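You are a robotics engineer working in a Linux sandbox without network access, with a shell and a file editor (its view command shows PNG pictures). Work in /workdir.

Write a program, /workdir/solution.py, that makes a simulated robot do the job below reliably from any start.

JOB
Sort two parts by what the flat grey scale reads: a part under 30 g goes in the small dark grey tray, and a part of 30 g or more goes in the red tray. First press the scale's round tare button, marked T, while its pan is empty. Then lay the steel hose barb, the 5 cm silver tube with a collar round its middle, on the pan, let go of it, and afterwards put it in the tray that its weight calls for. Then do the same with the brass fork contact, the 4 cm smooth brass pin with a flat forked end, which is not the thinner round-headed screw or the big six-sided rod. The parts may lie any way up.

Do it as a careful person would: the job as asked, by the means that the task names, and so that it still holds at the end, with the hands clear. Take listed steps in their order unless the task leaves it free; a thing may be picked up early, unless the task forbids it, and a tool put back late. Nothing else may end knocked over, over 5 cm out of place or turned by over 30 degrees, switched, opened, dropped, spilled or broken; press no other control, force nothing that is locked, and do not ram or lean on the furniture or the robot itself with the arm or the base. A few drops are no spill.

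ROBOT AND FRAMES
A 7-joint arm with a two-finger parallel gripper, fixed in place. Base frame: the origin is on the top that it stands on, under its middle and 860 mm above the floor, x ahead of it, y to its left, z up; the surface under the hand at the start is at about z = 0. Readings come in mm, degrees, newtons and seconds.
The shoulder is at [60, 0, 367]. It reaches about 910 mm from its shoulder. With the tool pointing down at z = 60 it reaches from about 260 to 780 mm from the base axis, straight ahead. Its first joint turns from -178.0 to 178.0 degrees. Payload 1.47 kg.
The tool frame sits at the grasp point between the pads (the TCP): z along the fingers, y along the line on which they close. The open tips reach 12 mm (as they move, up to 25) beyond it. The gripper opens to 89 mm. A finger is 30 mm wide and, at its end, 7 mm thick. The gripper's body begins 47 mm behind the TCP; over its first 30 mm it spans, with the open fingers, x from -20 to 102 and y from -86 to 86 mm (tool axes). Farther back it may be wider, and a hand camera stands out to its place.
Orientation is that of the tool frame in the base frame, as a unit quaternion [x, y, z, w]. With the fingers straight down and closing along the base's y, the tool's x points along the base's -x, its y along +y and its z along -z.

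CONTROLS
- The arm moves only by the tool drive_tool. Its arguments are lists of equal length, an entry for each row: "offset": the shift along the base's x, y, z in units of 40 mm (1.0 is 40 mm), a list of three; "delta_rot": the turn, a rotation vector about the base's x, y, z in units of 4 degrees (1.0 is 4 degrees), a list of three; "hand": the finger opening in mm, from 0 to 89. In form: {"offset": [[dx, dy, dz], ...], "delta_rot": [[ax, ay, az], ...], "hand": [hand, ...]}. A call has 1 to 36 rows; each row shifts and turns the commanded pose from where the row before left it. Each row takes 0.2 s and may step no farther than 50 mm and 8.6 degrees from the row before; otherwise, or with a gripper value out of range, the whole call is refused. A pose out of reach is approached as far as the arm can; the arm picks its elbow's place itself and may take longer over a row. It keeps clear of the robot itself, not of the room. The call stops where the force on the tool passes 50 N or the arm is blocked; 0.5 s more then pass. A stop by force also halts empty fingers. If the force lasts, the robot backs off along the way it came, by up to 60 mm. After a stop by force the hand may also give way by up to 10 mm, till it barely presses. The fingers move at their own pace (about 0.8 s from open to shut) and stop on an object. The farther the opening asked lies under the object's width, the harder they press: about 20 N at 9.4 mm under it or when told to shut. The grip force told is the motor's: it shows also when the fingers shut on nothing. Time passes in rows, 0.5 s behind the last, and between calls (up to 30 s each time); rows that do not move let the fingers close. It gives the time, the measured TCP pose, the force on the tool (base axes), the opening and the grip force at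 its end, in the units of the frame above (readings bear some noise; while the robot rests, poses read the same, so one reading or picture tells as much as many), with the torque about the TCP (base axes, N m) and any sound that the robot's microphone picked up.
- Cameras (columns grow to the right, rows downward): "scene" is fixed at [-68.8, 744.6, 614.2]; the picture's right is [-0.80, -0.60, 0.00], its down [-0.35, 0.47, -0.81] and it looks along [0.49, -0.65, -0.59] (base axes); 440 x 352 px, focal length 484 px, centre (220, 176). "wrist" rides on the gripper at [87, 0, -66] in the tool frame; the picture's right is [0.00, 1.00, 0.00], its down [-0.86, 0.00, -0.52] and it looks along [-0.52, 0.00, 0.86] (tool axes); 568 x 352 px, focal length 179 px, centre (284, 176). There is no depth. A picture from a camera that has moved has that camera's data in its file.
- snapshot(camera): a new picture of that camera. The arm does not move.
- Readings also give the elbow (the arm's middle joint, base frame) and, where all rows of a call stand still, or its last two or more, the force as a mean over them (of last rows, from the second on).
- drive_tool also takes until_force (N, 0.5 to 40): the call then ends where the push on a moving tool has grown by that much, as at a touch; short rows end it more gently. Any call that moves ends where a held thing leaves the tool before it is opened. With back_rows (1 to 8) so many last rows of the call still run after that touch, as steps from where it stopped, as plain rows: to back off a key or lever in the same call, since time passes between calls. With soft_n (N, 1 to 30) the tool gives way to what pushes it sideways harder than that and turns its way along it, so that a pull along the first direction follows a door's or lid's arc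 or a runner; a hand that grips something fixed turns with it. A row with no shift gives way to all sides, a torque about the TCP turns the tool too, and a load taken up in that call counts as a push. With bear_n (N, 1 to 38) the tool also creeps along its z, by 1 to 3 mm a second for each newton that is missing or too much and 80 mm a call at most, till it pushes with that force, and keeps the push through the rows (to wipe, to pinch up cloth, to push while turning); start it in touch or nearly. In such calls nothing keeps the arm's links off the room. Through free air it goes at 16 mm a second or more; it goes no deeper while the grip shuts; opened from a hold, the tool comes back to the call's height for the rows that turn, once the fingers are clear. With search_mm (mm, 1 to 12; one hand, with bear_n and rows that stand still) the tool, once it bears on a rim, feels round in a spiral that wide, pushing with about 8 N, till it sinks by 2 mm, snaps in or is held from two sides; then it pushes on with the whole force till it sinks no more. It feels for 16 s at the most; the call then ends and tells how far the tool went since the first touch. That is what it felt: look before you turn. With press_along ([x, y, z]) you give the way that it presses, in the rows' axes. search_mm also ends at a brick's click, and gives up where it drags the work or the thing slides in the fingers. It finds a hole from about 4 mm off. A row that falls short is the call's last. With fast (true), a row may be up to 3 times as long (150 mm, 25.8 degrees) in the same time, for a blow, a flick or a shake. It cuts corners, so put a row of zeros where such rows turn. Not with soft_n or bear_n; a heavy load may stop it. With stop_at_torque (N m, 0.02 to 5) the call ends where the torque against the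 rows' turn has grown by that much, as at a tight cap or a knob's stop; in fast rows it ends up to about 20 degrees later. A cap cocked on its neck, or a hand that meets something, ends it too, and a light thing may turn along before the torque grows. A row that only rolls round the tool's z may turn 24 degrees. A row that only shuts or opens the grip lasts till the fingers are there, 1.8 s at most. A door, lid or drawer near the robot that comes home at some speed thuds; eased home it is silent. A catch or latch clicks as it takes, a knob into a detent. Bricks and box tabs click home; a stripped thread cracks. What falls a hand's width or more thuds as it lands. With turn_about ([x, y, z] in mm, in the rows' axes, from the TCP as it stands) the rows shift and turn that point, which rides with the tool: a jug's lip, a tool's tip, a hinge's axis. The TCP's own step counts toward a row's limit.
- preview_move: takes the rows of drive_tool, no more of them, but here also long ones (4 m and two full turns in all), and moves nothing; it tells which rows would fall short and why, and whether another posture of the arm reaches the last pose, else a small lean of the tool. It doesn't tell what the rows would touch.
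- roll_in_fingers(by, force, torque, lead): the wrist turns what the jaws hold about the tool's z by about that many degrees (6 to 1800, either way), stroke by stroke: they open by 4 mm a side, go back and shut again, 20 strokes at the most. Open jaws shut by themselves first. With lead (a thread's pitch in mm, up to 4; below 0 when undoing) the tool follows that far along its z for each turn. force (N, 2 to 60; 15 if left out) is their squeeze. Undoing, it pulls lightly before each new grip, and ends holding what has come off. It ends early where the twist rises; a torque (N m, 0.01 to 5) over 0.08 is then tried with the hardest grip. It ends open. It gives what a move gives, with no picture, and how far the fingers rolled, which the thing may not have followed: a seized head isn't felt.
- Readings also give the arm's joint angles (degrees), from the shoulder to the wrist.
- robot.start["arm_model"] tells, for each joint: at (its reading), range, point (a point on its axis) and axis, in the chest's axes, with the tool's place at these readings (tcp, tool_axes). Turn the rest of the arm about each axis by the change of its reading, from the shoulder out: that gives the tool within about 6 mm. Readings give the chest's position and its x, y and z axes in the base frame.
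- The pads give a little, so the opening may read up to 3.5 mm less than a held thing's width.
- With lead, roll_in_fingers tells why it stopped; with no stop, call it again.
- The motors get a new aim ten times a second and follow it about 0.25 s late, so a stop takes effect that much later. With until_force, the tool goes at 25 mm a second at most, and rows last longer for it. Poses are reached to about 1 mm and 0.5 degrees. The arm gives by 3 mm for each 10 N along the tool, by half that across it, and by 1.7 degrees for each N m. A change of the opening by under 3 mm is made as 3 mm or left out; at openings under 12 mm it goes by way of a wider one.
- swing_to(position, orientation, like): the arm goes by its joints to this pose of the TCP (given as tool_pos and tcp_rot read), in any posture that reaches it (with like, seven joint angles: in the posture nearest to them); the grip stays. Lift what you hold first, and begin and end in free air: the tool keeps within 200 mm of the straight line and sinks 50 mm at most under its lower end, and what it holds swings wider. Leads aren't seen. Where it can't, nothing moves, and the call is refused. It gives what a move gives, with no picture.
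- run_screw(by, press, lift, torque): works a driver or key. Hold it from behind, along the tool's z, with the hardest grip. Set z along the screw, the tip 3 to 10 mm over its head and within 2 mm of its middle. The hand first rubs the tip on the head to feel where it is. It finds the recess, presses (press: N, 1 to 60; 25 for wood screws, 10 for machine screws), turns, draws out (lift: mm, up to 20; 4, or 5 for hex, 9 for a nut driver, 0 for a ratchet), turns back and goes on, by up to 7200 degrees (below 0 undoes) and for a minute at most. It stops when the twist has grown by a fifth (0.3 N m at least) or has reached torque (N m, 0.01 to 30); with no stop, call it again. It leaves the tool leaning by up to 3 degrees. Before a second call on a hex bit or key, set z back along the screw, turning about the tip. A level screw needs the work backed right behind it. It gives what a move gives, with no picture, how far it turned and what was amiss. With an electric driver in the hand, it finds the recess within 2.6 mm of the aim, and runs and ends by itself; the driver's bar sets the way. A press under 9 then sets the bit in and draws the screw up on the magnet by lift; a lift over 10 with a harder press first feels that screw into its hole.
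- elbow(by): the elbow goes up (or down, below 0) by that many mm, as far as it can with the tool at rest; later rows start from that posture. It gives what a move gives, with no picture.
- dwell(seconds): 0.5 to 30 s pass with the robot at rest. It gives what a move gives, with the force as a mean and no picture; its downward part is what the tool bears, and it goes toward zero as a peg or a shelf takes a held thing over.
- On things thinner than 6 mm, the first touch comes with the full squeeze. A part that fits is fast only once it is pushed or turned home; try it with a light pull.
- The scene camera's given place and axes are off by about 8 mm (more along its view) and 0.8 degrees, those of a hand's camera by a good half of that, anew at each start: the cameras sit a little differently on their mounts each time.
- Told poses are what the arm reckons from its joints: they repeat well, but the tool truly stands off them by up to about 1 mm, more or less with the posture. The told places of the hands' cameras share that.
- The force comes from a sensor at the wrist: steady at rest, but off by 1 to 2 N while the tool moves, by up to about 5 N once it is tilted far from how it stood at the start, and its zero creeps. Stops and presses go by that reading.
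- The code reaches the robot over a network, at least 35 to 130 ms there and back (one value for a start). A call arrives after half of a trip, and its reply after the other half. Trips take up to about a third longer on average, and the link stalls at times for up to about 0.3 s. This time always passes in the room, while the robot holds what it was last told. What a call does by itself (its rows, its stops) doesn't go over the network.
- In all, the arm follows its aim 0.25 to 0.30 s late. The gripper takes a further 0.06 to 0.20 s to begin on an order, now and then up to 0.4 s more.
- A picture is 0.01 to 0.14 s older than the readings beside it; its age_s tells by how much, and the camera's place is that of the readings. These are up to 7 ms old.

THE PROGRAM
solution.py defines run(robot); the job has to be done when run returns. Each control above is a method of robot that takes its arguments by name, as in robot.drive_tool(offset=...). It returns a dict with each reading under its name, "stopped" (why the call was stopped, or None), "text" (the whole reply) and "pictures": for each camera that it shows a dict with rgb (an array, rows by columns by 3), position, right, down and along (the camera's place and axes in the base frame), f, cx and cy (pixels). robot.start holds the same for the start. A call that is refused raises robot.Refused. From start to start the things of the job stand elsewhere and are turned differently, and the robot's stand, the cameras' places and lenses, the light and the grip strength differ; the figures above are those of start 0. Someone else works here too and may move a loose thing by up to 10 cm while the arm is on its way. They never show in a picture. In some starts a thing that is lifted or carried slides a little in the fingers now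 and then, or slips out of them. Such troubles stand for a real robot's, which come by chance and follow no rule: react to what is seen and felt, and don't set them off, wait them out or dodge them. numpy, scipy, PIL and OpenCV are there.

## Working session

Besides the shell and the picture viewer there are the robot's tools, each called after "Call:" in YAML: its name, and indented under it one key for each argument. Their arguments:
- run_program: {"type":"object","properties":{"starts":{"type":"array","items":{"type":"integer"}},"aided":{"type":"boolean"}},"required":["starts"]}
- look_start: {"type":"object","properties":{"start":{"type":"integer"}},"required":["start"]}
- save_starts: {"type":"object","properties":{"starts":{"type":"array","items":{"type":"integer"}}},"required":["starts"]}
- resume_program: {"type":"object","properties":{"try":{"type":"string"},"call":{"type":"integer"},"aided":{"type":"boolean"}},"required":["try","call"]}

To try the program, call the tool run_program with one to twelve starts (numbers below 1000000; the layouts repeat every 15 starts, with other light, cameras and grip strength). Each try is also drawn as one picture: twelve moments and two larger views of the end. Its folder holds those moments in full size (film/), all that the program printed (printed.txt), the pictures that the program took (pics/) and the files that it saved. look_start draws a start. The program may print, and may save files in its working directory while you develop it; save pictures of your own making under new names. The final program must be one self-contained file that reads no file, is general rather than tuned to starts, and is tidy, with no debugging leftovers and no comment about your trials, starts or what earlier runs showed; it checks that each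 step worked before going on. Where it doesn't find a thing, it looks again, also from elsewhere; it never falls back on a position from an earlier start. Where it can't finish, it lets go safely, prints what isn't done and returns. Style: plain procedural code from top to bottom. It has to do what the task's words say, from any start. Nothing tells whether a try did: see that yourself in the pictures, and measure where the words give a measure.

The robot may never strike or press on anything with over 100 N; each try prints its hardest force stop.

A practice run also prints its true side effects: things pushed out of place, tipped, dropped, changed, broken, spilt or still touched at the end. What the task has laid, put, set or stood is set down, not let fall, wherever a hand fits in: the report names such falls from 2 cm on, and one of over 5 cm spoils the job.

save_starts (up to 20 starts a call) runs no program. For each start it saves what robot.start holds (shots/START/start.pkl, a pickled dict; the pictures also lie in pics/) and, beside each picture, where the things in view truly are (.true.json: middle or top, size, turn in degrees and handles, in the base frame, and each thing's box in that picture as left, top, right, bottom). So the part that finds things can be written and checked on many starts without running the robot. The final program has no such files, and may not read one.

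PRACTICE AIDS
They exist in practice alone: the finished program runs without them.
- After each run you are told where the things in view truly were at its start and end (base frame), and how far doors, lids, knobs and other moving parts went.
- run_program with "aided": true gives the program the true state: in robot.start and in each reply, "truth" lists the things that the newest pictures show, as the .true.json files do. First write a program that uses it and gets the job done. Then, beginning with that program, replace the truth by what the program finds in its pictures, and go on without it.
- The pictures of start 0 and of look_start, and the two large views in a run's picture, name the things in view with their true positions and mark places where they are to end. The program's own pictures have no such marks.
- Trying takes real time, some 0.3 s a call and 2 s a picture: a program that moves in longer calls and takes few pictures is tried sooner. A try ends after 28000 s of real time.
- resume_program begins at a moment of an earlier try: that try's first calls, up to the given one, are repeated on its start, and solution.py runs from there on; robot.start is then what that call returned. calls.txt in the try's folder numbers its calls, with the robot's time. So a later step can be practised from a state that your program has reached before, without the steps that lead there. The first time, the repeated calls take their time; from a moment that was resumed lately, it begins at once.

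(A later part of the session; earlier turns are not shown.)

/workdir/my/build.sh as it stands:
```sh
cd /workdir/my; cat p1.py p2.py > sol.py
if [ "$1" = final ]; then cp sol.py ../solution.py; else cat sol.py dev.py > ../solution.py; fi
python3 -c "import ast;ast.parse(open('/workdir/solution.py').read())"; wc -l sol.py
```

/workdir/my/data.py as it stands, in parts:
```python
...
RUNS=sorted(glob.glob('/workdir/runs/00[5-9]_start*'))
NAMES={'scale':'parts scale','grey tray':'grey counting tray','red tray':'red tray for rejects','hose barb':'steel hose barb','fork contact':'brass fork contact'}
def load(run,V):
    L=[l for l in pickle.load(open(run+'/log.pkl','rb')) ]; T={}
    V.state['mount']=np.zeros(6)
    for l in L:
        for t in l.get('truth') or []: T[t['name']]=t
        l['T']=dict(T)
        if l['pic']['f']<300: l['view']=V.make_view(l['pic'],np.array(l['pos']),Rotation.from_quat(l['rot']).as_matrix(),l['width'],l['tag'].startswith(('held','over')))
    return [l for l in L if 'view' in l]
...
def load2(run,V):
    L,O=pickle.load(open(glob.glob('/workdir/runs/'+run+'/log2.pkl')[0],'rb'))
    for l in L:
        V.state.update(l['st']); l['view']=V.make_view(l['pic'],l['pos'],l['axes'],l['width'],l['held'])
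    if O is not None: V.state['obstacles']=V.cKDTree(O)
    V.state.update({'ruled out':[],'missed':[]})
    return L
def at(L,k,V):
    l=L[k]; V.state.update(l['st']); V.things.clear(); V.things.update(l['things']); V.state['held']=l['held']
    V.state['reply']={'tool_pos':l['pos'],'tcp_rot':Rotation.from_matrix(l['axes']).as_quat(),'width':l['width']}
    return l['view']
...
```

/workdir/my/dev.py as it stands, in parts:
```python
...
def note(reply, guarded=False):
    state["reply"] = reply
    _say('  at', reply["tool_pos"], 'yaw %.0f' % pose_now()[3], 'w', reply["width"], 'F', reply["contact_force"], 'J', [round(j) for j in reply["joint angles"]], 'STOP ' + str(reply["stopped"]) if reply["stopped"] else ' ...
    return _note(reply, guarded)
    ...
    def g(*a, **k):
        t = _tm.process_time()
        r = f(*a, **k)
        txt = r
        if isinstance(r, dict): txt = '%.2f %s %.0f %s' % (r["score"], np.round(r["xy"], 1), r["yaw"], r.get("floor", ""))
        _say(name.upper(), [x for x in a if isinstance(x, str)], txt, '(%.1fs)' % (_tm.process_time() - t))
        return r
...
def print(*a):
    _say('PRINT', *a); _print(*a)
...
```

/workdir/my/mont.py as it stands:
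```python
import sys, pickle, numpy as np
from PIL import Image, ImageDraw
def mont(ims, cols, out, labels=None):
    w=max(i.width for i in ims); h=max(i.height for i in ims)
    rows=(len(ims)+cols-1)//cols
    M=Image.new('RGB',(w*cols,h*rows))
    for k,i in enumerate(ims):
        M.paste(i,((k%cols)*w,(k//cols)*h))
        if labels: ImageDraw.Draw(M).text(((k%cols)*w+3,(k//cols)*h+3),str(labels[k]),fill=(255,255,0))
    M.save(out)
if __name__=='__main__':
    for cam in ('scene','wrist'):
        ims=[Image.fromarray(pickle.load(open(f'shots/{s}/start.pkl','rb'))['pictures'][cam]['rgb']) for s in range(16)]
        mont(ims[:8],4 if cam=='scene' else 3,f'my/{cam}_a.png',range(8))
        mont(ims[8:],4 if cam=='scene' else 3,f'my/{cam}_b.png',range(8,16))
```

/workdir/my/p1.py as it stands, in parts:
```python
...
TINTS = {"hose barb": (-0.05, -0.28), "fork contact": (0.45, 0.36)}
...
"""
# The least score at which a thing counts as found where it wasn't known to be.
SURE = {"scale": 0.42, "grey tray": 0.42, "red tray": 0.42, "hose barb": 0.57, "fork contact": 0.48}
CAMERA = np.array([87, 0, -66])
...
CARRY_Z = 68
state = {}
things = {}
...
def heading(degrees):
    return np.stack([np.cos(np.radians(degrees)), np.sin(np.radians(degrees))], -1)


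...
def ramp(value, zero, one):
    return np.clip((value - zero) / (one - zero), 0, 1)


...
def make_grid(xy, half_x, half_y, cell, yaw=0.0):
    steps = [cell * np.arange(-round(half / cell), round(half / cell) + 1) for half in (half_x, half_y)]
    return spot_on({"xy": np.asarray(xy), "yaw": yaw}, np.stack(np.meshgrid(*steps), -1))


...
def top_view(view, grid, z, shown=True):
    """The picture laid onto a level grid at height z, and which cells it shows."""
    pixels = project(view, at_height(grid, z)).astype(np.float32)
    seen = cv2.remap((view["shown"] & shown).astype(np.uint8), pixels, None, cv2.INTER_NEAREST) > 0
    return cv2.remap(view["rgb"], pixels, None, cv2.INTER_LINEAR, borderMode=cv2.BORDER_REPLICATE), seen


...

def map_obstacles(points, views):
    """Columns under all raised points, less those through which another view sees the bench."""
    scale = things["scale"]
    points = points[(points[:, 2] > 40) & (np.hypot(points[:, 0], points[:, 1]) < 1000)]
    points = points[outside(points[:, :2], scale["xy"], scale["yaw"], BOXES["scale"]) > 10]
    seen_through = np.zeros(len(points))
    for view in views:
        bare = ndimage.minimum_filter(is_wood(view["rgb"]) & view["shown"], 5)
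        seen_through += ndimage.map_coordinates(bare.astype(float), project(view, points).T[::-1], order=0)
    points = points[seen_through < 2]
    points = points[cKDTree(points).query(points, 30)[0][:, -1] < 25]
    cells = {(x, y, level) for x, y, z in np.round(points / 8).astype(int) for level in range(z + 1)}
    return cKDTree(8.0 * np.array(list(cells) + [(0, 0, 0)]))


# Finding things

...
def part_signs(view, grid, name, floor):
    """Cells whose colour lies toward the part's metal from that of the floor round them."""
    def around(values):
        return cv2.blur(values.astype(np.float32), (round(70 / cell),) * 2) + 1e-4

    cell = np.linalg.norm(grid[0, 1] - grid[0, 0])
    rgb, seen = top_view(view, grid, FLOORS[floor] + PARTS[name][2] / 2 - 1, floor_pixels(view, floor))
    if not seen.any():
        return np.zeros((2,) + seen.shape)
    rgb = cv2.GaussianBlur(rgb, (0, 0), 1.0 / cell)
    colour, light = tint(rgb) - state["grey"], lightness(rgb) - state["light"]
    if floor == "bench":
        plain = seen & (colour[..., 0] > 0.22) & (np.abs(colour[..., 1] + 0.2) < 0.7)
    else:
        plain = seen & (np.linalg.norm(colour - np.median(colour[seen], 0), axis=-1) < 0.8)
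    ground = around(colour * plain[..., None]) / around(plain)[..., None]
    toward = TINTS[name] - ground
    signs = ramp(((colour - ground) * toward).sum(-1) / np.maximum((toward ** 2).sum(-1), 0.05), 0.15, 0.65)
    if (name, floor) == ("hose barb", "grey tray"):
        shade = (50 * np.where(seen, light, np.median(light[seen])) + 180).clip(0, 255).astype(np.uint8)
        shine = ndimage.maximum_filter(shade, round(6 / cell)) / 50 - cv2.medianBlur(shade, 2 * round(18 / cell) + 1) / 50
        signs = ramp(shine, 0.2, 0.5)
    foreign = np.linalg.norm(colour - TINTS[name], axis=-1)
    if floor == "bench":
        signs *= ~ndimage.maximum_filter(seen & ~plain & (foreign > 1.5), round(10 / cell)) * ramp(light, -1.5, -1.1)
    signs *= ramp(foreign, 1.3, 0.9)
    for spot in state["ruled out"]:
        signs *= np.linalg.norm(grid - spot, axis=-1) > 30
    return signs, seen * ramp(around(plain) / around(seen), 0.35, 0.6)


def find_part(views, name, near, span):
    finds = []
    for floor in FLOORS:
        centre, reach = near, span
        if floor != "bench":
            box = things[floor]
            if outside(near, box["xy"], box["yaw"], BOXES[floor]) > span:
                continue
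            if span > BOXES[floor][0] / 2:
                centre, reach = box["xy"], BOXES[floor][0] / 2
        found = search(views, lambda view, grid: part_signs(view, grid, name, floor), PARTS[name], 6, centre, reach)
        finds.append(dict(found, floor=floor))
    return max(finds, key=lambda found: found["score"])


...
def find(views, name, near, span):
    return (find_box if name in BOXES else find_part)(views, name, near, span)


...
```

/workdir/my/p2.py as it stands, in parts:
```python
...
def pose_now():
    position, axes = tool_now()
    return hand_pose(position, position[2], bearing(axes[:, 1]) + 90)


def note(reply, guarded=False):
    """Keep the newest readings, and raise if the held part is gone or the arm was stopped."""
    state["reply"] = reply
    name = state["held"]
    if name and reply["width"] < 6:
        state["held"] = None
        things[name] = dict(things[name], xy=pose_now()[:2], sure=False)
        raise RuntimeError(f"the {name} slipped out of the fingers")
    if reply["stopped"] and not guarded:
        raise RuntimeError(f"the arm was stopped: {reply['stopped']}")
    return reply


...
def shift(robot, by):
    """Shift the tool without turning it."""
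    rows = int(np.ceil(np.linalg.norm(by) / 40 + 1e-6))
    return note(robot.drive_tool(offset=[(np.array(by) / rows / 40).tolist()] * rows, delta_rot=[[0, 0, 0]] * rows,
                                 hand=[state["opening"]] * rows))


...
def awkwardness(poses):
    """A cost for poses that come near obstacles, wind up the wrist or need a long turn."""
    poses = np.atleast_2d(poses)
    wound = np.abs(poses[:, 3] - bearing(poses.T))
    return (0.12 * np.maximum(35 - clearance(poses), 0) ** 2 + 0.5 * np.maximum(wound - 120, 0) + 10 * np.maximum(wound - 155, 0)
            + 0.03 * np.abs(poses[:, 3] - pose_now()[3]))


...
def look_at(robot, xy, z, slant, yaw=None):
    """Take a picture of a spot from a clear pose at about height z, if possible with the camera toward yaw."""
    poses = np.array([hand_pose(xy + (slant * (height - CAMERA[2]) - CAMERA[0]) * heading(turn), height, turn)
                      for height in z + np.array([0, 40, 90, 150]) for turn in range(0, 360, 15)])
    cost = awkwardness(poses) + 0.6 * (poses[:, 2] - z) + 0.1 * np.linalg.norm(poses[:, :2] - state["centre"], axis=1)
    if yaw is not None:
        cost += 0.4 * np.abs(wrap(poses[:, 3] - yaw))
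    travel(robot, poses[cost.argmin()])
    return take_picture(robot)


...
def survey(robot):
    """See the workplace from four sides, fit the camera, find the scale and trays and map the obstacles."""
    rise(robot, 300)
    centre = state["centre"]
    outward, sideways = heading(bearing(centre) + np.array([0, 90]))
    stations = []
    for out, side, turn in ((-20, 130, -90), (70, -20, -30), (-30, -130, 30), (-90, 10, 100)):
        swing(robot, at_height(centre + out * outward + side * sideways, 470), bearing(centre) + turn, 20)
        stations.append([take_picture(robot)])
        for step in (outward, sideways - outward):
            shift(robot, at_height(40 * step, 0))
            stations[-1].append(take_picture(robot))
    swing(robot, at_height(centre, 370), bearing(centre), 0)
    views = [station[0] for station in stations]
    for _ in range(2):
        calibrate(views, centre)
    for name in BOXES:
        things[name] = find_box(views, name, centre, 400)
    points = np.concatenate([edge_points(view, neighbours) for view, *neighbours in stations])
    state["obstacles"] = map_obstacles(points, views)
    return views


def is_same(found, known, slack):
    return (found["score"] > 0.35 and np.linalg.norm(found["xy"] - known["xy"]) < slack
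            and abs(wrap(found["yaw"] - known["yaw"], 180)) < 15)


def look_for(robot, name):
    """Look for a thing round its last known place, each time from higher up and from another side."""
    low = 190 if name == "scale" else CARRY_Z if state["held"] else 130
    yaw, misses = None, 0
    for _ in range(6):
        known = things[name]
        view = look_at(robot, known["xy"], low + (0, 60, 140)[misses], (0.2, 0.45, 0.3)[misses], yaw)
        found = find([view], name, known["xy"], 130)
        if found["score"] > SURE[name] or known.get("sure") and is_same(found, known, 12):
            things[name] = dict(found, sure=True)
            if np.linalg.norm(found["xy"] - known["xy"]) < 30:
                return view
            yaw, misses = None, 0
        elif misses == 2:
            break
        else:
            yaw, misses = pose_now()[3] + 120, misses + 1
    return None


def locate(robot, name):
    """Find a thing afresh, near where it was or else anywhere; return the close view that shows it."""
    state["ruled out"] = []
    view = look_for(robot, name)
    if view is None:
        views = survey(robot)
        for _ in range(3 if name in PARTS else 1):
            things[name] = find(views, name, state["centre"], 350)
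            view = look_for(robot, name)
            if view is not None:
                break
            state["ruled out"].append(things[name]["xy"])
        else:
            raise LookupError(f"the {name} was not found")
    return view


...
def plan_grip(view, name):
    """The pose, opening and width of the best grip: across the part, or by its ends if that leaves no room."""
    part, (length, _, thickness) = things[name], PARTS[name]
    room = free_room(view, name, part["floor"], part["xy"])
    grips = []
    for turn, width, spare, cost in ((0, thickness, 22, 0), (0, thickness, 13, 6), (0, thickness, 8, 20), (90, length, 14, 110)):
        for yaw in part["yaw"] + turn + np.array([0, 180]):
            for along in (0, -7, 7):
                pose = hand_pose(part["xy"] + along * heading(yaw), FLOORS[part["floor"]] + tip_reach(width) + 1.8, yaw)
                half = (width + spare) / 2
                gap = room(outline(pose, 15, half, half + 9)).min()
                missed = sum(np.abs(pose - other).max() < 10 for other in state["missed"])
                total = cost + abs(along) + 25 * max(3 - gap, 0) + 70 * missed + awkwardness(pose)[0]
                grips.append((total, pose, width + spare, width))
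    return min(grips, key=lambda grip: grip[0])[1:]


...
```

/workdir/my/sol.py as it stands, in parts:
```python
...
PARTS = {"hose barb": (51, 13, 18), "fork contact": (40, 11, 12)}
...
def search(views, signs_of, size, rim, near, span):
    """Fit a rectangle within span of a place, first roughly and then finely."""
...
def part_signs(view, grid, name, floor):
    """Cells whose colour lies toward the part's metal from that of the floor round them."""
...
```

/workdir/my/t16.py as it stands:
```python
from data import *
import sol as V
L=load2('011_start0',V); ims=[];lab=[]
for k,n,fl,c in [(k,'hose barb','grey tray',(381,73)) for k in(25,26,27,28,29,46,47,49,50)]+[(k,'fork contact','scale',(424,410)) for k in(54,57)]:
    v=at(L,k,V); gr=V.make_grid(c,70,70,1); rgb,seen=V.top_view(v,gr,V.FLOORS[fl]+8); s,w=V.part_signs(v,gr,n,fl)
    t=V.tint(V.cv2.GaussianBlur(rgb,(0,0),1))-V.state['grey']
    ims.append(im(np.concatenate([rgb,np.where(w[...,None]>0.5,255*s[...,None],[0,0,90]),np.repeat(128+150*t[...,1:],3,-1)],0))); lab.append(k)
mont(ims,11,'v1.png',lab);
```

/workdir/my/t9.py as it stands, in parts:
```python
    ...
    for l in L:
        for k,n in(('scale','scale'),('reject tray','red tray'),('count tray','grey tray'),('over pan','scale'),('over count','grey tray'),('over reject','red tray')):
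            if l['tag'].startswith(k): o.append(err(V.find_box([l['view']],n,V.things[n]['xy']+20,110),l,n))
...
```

View /workdir/my/v.png

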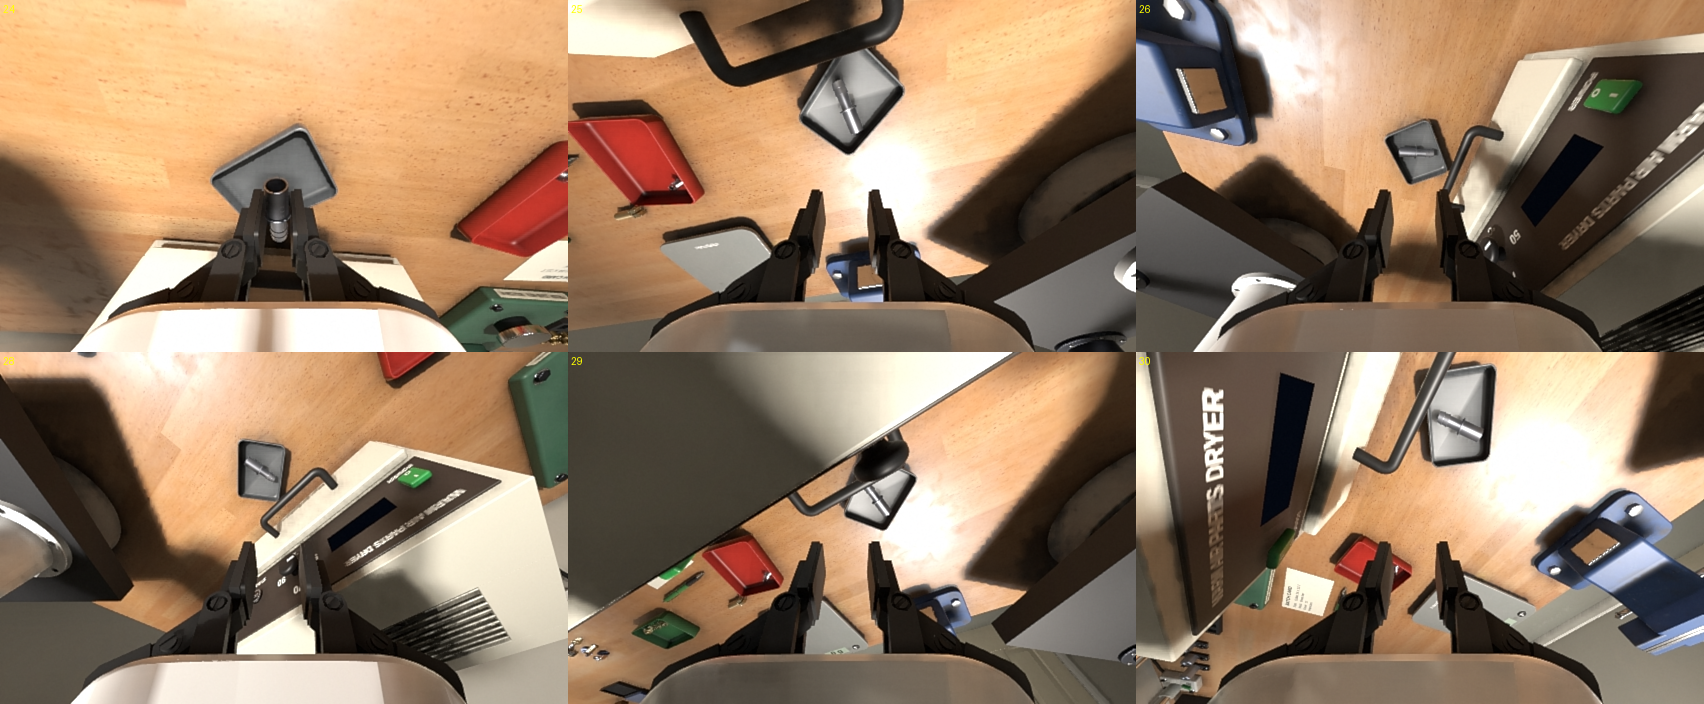

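View /workdir/my/v1.png

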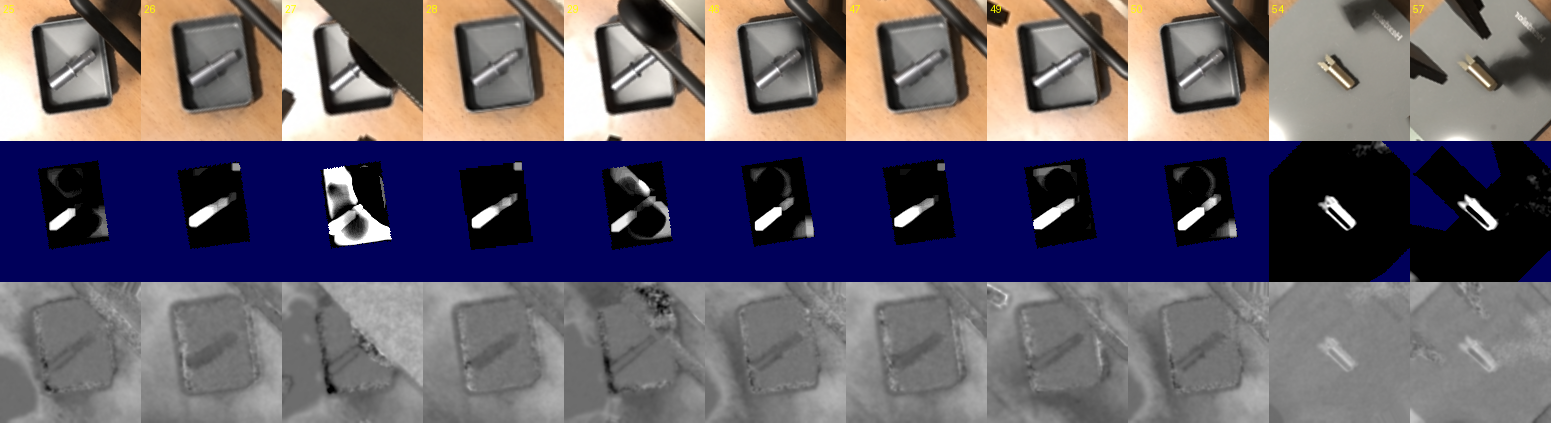

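```bash
cd /workdir/my; python3 - <<'E'
s=open('p1.py').read()
a=s.index('    if (name, floor) == ("hose barb", "grey tray"):'); b=s.index('def find_part')
s=s[:a]+'''    foreign = np.linalg.norm(colour - TINTS[name], axis=-1)
    signs *= ramp(foreign, 1.3, 0.9)
    streak = round(7 / cell)
    signs = np.where(light > around(light * plain) / around(plain) + 0.25, ndimage.grey_closing(signs, streak), signs)
    if floor == "bench":
        signs *= ~ndimage.maximum_filter(seen & ~plain & (foreign > 1.5), round(10 / cell)) * ramp(light, -1.5, -1.1)
        seen &= ~is_hidden(view["place"], grid) & (np.linalg.norm(grid, axis=-1) > 235)
    if (name, floor) == ("hose barb", "grey tray"):
        streaks = ndimage.grey_closing(light, streak) - ndimage.grey_opening(light, streak)
        signs = ramp(ndimage.grey_closing(streaks, streak), 0.05, 0.25) * ramp(colour[..., 0], 0.3, 0.15)
    for spot in state["ruled out"]:
        signs *= np.linalg.norm(grid - spot, axis=-1) > 30
    return signs, seen * ramp(around(plain) / around(seen), 0.35, 0.6)


'''+s[b:]
a=s.index('    cells = {(x, y, level)'); b=s.index('# Finding things')
s=s[:a]+'''    cells = np.round(points / 8).astype(int)
    heights = np.zeros((256, 256))
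    np.maximum.at(heights, tuple(cells[:, :2].T + 128), points[:, 2])
    columns = np.argwhere(heights[..., None] > np.arange(0, 400, 8)) - (128, 128, 0)
    state.update(heights=ndimage.maximum_filter(heights, 3), obstacles=cKDTree(8.0 * np.vstack([columns, (0, 0, 0)])))


def is_hidden(camera, spots):
    """Whether a mapped obstacle stands between the camera and spots on the bench."""
    hidden = False
    for share in np.linspace(0.06, 0.9, 28):
        cells = np.clip(np.round((spots + share * (camera[..., :2] - spots)) / 8).astype(int) + 128, 0, 255)
        hidden = hidden | (state["heights"][cells[..., 0], cells[..., 1]] > share * camera[..., 2])
    return hidden


'''+s[b:]
s=s.replace('''    """Columns under all raised points,''','''    """Map columns under all raised points,''').replace("# The least score at which a thing counts as found where it wasn't known to be.","# The score that two sightings of a thing have to reach on average.")
open('p1.py','w').write(s)
s=open('p2.py').read()
s=s.replace('state["obstacles"] = map_obstacles(points, views)','map_obstacles(points, views)')
s=s.replace("sure=False","score=0").replace(", sure=True)\n    shift(robot, (0, 0, 1.5))",", score=1)")
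a=s.index('def look_for'); b=s.index('def locate')
s=s[:a]+'''def look_for(robot, name):
    """Look round a thing's last known place from changing sides and heights, till two sightings agree."""
    low = 190 if name == "scale" else CARRY_Z if state["held"] else 130
    sightings, aim, yaw = [things[name]], things[name]["xy"], None
    for higher, slant in ((0, 0.2), (0, 0.25), (50, 0.45), (50, 0.25), (120, 0.3), (30, 0.3)):
        view = look_at(robot, aim, low + higher, slant, yaw)
        found = find([view], name, aim, 130)
        if any(is_same(found, other, 12) and found["score"] + other["score"] > 2 * SURE[name] for other in sightings):
            things[name] = found
            return view
        sightings.append(found)
        aim, yaw = (found if found["score"] > SURE[name] - 0.1 else things[name])["xy"], pose_now()[3] + 100
    return None


'''+s[b:]
s=s.replace('''    cost = awkwardness(poses) + 0.6 * (poses[:, 2] - z) + 0.1 * np.linalg.norm(poses[:, :2] - state["centre"], axis=1)
''','''    cameras = poses[:, :3] + np.column_stack([CAMERA[0] * heading(poses[:, 3]), [-CAMERA[2]] * len(poses)])
    cost = awkwardness(poses) + 0.6 * (poses[:, 2] - z)
    cost += (z - 40) / 1500 * np.linalg.norm(poses[:, :2] - state["centre"], axis=1)
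    cost += 15 * sum(is_hidden(cameras, spot) for spot in make_grid(xy, 25, 25, 25).reshape(-1, 2))
''').replace("+ 0.03 * np.abs(poses[:, 3] - pose_now()[3])","+ 0.06 * np.abs(poses[:, 3] - pose_now()[3])").replace("cost + abs(along) +","cost + 3 * abs(along) +")
open('p2.py','w').write(s)
s=open('data.py').read()
s=s.replace("    if O is not None: V.state['obstacles']=V.cKDTree(O)\n","""    if O is not None:
        V.state['obstacles']=V.cKDTree(O); H=np.zeros((256,256)); np.maximum.at(H,tuple((O[:,:2]/8).round().astype(int).T+128),O[:,2]); V.state['heights']=V.ndimage.maximum_filter(H,3)
""").replace("V.state['mount']=np.zeros(6)","V.state['mount']=np.zeros(6); V.state['heights']=np.zeros((256,256))")
open('data.py','w').write(s)
s=open('dev.py').read()
s=s.replace("""'J', [round(j) for j in reply["joint angles"]],""","""'E', reply["elbow"], 'J', [round(j) for j in reply["joint angles"]],""")
open('dev.py','w').write(s)
E
sh build.sh; cat >> t16.py <<'E'
for k in list(range(25,31))+list(range(43,51)):
    v=at(L,k,V); V.state['ruled out']=[]; f=V.find_part([v],'hose barb',np.array([381,73]),130) ; V.state['ruled out']=[(381,73)]; g=V.find_part([v],'hose barb',V.things['hose barb']['xy'],130)
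    print(k,'%.2f'%f['score'],f['xy'].round(),f['floor'],'| %.2f'%g['score'],g['xy'].round(),g['floor'])
V.state['ruled out']=[]
for k in(23,24):
    v=at(L,k,V); f=V.find_part([v],'hose barb',np.array([381,73]),130); print(k,'empty %.2f'%f['score'],f['floor'])
for k in(54,57):
    v=at(L,k,V); f=V.find_part([v],'fork contact',np.array([424,410]),130); print(k,'%.2f'%f['score'],f['floor'])
at(L,43,V); print(V.find_part([l['view'] for l in L[31:43:3]],'hose barb',V.state['centre'],350))
E
python3 t16.py; python3 t9.py | sed 's/sc [^|]*|//g; s/re [^|]*|//g; s/gr [^|]*|//g; s/ d[0-4] y-\?[0-4]//g'
```

```text
830 sol.py
25 0.61 [389.  67.] grey tray | 0.15 [395. 103.] grey tray
26 0.56 [392.  69.] grey tray | 0.22 [408.  45.] grey tray
27 0.43 [371.  81.] grey tray | 0.09 [402.  99.] grey tray
28 0.59 [390.  67.] grey tray | 0.20 [408.  43.] grey tray
29 0.57 [384.  71.] grey tray | 0.33 [397.  46.] grey tray
30 0.59 [389.  67.] grey tray | 0.46 [406.  39.] grey tray
43 0.44 [378.  77.] grey tray | 0.37 [130. 251.] bench
44 -0.02 [348. 186.] bench | 0.66 [278. 319.] bench
45 0.25 [384.  72.] grey tray | 0.49 [154. 224.] bench
46 0.56 [375.  76.] grey tray | 0.33 [408.  43.] grey tray
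47 0.56 [385.  72.] grey tray | 0.30 [369.  30.] grey tray
48 0.53 [374.  79.] grey tray | 0.31 [392.  34.] grey tray
49 0.62 [381.  73.] grey tray | 0.53 [406.  39.] grey tray
50 0.55 [375.  76.] grey tray | 0.28 [413.  74.] grey tray
23 empty 0.33 grey tray
24 empty 0.16 grey tray
54 0.66 scale
57 0.68 scale
{'score': np.float32(0.52737164), 'xy': array([376.76,  74.6 ]), 'yaw': np.int64(149), 'floor': 'grey tray'}
/005_start1 [0. 0.]      ho 0.66(0.48)| fo 0.64(0.37)| 5.9s
      ho 0.79(0.17)| ho 0.80(0.20)| ho 0.76(0.23)| ho 0.75(0.22)| fo 0.75(0.22)| fo 0.70(0.33)| fo 0.74(0.38)| fo 0.68(0.35)|    
006_start11 [0. 0.]      ho 0.66(0.48)| fo 0.67(0.25)| 5.8s
      ho 0.77(0.52)| ho 0.76(0.35g)| ho 0.72(0.18)| ho 0.71(0.42g)| fo 0.77(0.21)| fo 0.77(0.32)| fo 0.80(0.25)| fo 0.76(0.29)|    
006_start13 [0. 0.]      ho 0.72(0.48)| fo 0.61(0.37)| 5.6s
      ho 0.79(0.19)| ho 0.79(0.18)| ho 0.71(0.21)| ho 0.75 d2 y-84(0.19)| fo 0.71 d1 y6(0.16)| fo 0.68(0.22)| fo 0.73(0.24)| fo 0.76(0.28)|    
006_start15 [0. 0.]      ho 0.67(0.46)| fo 0.68(0.37)| 5.7s
      ho 0.80(0.11)| ho 0.79(0.19)| ho 0.73(0.25)| ho 0.72(0.21)| fo 0.80(0.23)| fo 0.78(0.35)| fo 0.79(0.23)| fo 0.75(0.34)|    
/006_start3 [0. 0.]      ho 0.62(0.41)| fo 0.68(0.40)| 5.7s
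      ho 0.78(0.17)| ho 0.79(0.19)| ho 0.73(0.21)| ho 0.73(0.20r)| fo 0.71(0.19)| fo 0.73(0.37)| fo 0.76(0.40)| fo 0.71(0.33)|    
/006_start4 [0. 0.]      ho 0.65(0.47)| fo 0.62(0.32)| 5.2s
      ho 0.79(0.14)| ho 0.77(0.17)| ho 0.76(0.23)| ho 0.72(0.21)| fo 0.76(0.19)| fo 0.78(0.28)| fo 0.77(0.27)| fo 0.72(0.20)|    
/006_start7 [0. 0.]      ho 0.70(0.35)| fo 0.69(0.39)| 6.6s
      ho 0.78(0.13)| ho 0.80(0.23)| ho 0.74(0.27)| ho 0.71(0.27g)| fo 0.79(0.20)| fo 0.79(0.30)| fo 0.81(0.39)| fo 0.77(0.31)|    
/008_start7 [0. 0.]      ho 0.70(0.35)| fo 0.69(0.39)| 6.1s
     ho 0.81s(0.14s)| ho 0.79s(0.01s)| ho 0.80s(0.05s)| ho 0.81s(0.18s)| ho 0.81s(0.15s)|  ho 0.42 d7 y-2g(0.34)| ho 0.51 d2 y6g(0.28)|  fo 0.84s(0.09)| fo 0.80s(0.11)| fo 0.81s(0.13)| fo 0.80s(0.09)| fo 0.85s(0.06)|  fo 0.75r(0.34)| fo 0.69r(0.36)|
009_start12 [0. 0.]      ho 0.66(0.34)| fo 0.61 d2 y5(0.48)| 5.1s
   
009_start16 [0. 0.]      ho 0.68(0.33)| fo 0.69(0.38)| 5.2s
   
/009_start9 [0. 0.]      ho 0.66(0.41g)| fo 0.67(0.43)| 5.0s
   
```

View /workdir/my/v1.png

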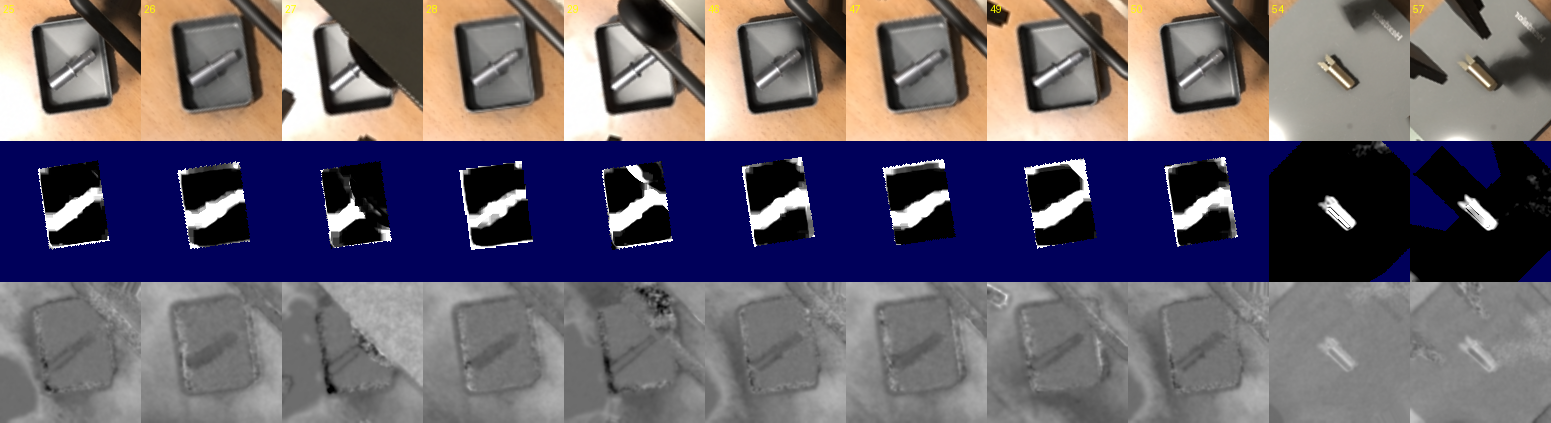

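```bash
cd /workdir/my; cat > t17.py <<'E'
from data import *
import sol as V, inspect, copy
cases=[]
L=load2('011_start0',V)
for k in(25,26,28,29,30,46,47,48,49,50): v=at(L,k,V); cases.append((1,v,dict(V.state),dict(V.things),(385,71)))
for k in(23,24,16): v=at(L,k,V); cases.append((0,v,dict(V.state),dict(V.things),(385,71)))
for run in RUNS[:8]:
    L=load(run,V); a,b=pickle.load(open(run+'/st.pkl','rb')); V.state.update(a)
    for l in L:
        if l['tag'].startswith('count tray') or l['tag']=='steel hose barb tray':
            cases.append((l['tag'][0]=='s',l['view'],dict(V.state),dict(b),l['T']['steel hose barb']['centre'][:2]))
src=inspect.getsource(V.part_signs)
old=src[src.index('        streaks = '):src.index('    for spot in')]
base='        streaks = (ndimage.grey_closing(light, streak) - ndimage.grey_opening(light, streak)) * ndimage.minimum_filter(seen, round(%s / cell))\n'
for name,new in [('a',base%5+'        signs = ramp(ndimage.grey_closing(streaks, streak), 0.1, 0.35)\n'),
                 ('b',base%5+'        signs = ramp(ndimage.grey_closing(streaks, streak), 0.15, 0.45)\n'),
                 ('c',base%7+'        signs = ramp(ndimage.grey_closing(streaks, streak), 0.1, 0.35)\n'),
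                 ('d',base%5+'        signs = ramp(cv2.blur(streaks, (streak//2+1,)*2), 0.1, 0.3)\n'),
                 ('e',base%7+'        signs = ramp(cv2.blur(streaks, (streak//2+1,)*2), 0.08, 0.25)\n')]:
    exec(src.replace(old,new),V.__dict__); pos=[];neg=[]
    for p,v,st,th,c in cases:
        V.state.update(st); V.state['ruled out']=[]; V.things.update(th)
        f=V.search([v],lambda view,grid:V.part_signs(view,grid,'hose barb','grey tray'),V.PARTS['hose barb'],6,th['grey tray']['xy'],45)
        (pos.append('%.2f/%.0f'%(f['score'],np.linalg.norm(f['xy']-c))) if p else neg.append('%.2f'%f['score']))
    print(name,*pos,'|',*neg)
E
python3 t17.py
```

```text
a 0.68/5 0.51/4 0.52/3 0.72/1 0.75/2 0.61/3 0.61/1 0.66/5 0.70/2 0.61/1 0.44/5 0.47/6 | 0.11 -0.03 -0.01 0.04 0.18 0.17 0.30 -0.00 -0.02 0.05 -0.01 0.28 0.24 -0.03 -0.04 -0.03 -0.03
b 0.58/6 0.39/6 0.39/6 0.76/1 0.72/1 0.45/3 0.47/4 0.63/6 0.65/5 0.49/5 0.47/5 0.45/5 | 0.05 -0.04 -0.02 0.02 0.08 0.07 0.19 -0.01 -0.03 -0.03 -0.01 0.25 0.05 -0.03 -0.03 -0.03 -0.03
c 0.68/5 0.52/2 0.53/3 0.74/1 0.76/2 0.63/3 0.62/1 0.67/5 0.70/2 0.62/1 0.44/5 0.47/6 | 0.07 -0.03 -0.01 0.03 0.14 0.12 0.25 -0.03 -0.01 -0.02 -0.01 0.16 0.12 -0.01 -0.01 -0.01 -0.03
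d 0.70/4 0.37/6 0.47/3 0.72/0 0.76/1 0.54/5 0.46/2 0.65/4 0.66/1 0.60/5 0.33/7 0.34/7 | 0.08 -0.04 -0.01 0.01 0.17 0.14 0.35 -0.02 -0.01 -0.03 -0.01 0.35 0.07 -0.03 -0.01 -0.03 -0.03
e 0.70/3 0.44/3 0.52/2 0.70/0 0.75/1 0.55/2 0.52/1 0.63/4 0.66/1 0.61/5 0.33/7 0.34/7 | 0.13 -0.03 -0.01 0.02 0.17 0.16 0.36 -0.03 -0.01 -0.01 -0.00 0.20 0.15 -0.01 -0.01 -0.01 -0.00
```

```bash
cd /workdir/my; python3 - <<'E'
s=open('t17.py').read()
a=s.index("for name,new in"); b=s.index("    exec(")
s=s[:a]+'''S='ramp(ndimage.grey_closing(streaks, streak), 0.1, 0.3)'
for name,new in [('a',base%7+'        signs = (%s + ramp(ndimage.grey_closing((ground-colour)[...,1]*ndimage.minimum_filter(seen, streak), streak), 0.07, 0.2))/2\\n'%S),
                 ('b',base%7+'        signs = %s * ramp(ndimage.maximum_filter(light, streak) - around(light*plain)/around(plain), -0.2, 0.1)\\n'%S),
                 ('c',base%7+'        signs = %s * ramp(cv2.blur((ground-colour)[...,1], (streak//2+1,)*2), -0.02, 0.07)\\n'%S),
                 ('d',base%7+'        signs = (%s + ramp(cv2.blur((ground-colour)[...,1], (streak//2+1,)*2), 0.02, 0.12))/2\\n'%S)]:
'''+s[b:]
s=s.replace("neg.append('%.2f'%f['score']))","neg.append('%.2f'%f['score']))\n        if p and name=='a':\n            gr=V.make_grid(c,50,50,0.7); rgb,_=V.top_view(v,gr,12); sg,w=V.part_signs(v,gr,'hose barb','grey tray'); ims.append(im(np.concatenate([rgb,np.where(w[...,None]>0.5,255*sg[...,None],[0,0,90])],0)))").replace("cases=[]","cases=[];ims=[]")+"mont(ims,12,'v1.png')\n"
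open('t17.py','w').write(s)
E
python3 t17.py
```

```text
a 0.46/4 0.43/4 0.45/5 0.40/3 0.51/3 0.44/1 0.48/2 0.34/4 0.50/1 0.44/1 0.45/3 0.50/2 | 0.05 -0.03 -0.02 -0.00 0.07 0.05 0.12 -0.01 -0.01 -0.02 -0.01 0.06 0.05 -0.01 -0.02 -0.01 -0.03
b 0.68/6 0.58/2 0.61/2 0.73/1 0.78/2 0.73/1 0.70/1 0.66/5 0.74/2 0.71/1 0.47/4 0.54/2 | 0.11 -0.04 -0.01 0.03 0.18 0.15 0.27 -0.02 -0.01 -0.01 -0.01 0.14 0.14 -0.01 -0.01 -0.00 -0.03
c 0.74/4 0.66/3 0.63/2 0.66/2 0.76/2 0.74/0 0.74/1 0.60/4 0.75/1 0.72/1 0.52/4 0.56/3 | 0.12 -0.03 -0.02 0.00 0.04 -0.01 0.01 -0.02 -0.02 -0.02 -0.01 -0.02 0.02 -0.02 -0.02 -0.02 -0.02
d 0.60/4 0.61/3 0.63/5 0.48/2 0.61/2 0.59/1 0.67/2 0.44/5 0.63/0 0.60/2 0.53/3 0.58/3 | 0.15 -0.03 -0.01 -0.01 0.08 0.08 0.09 -0.00 0.02 0.03 0.00 0.05 0.02 0.01 0.02 -0.01 -0.01
```

View /workdir/my/v1.png

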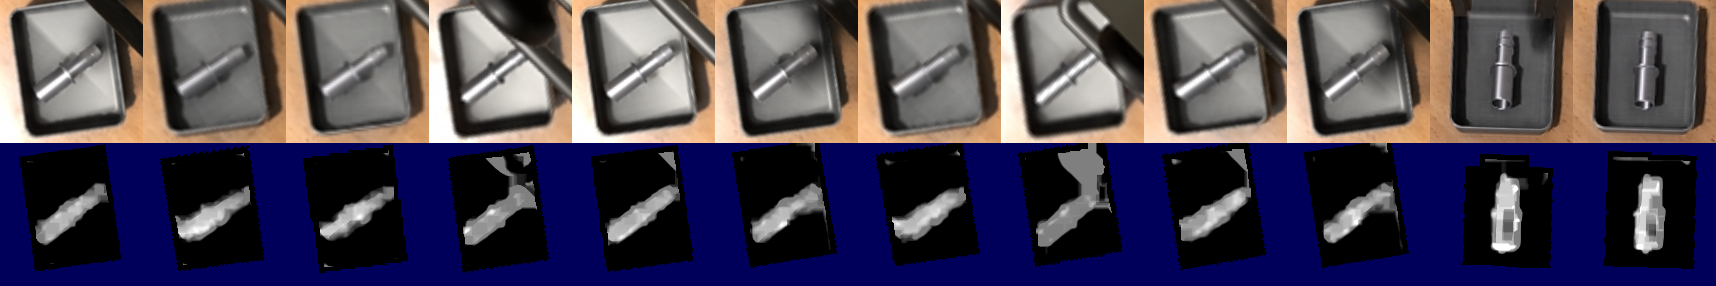

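```bash
cd /workdir/my; python3 - <<'E'
s=open('p1.py').read()
a=s.index('        streaks = '); b=s.index('    for spot in state["ruled out"]')
s=s[:a]+'''        streaks = ndimage.grey_closing(light, streak) - ndimage.grey_opening(light, streak)
        signs = ramp(ndimage.grey_closing(streaks * ndimage.minimum_filter(seen, streak), streak), 0.1, 0.3)
        signs *= ramp(cv2.blur((ground - colour)[..., 1], (streak // 2 + 1,) * 2), -0.02, 0.07)
'''+s[b:]
s=s.replace('''    """Cells whose colour lies toward the part's metal from that of the floor round them."""''','''    """Cells whose colour lies toward the part's metal from that of the floor round them.

    Steel has nearly the colour of the grey tray, so there it is told by its streaks of light.
    """''')
open('p1.py','w').write(s)
E
sh build.sh
```

```text
834 sol.py
```

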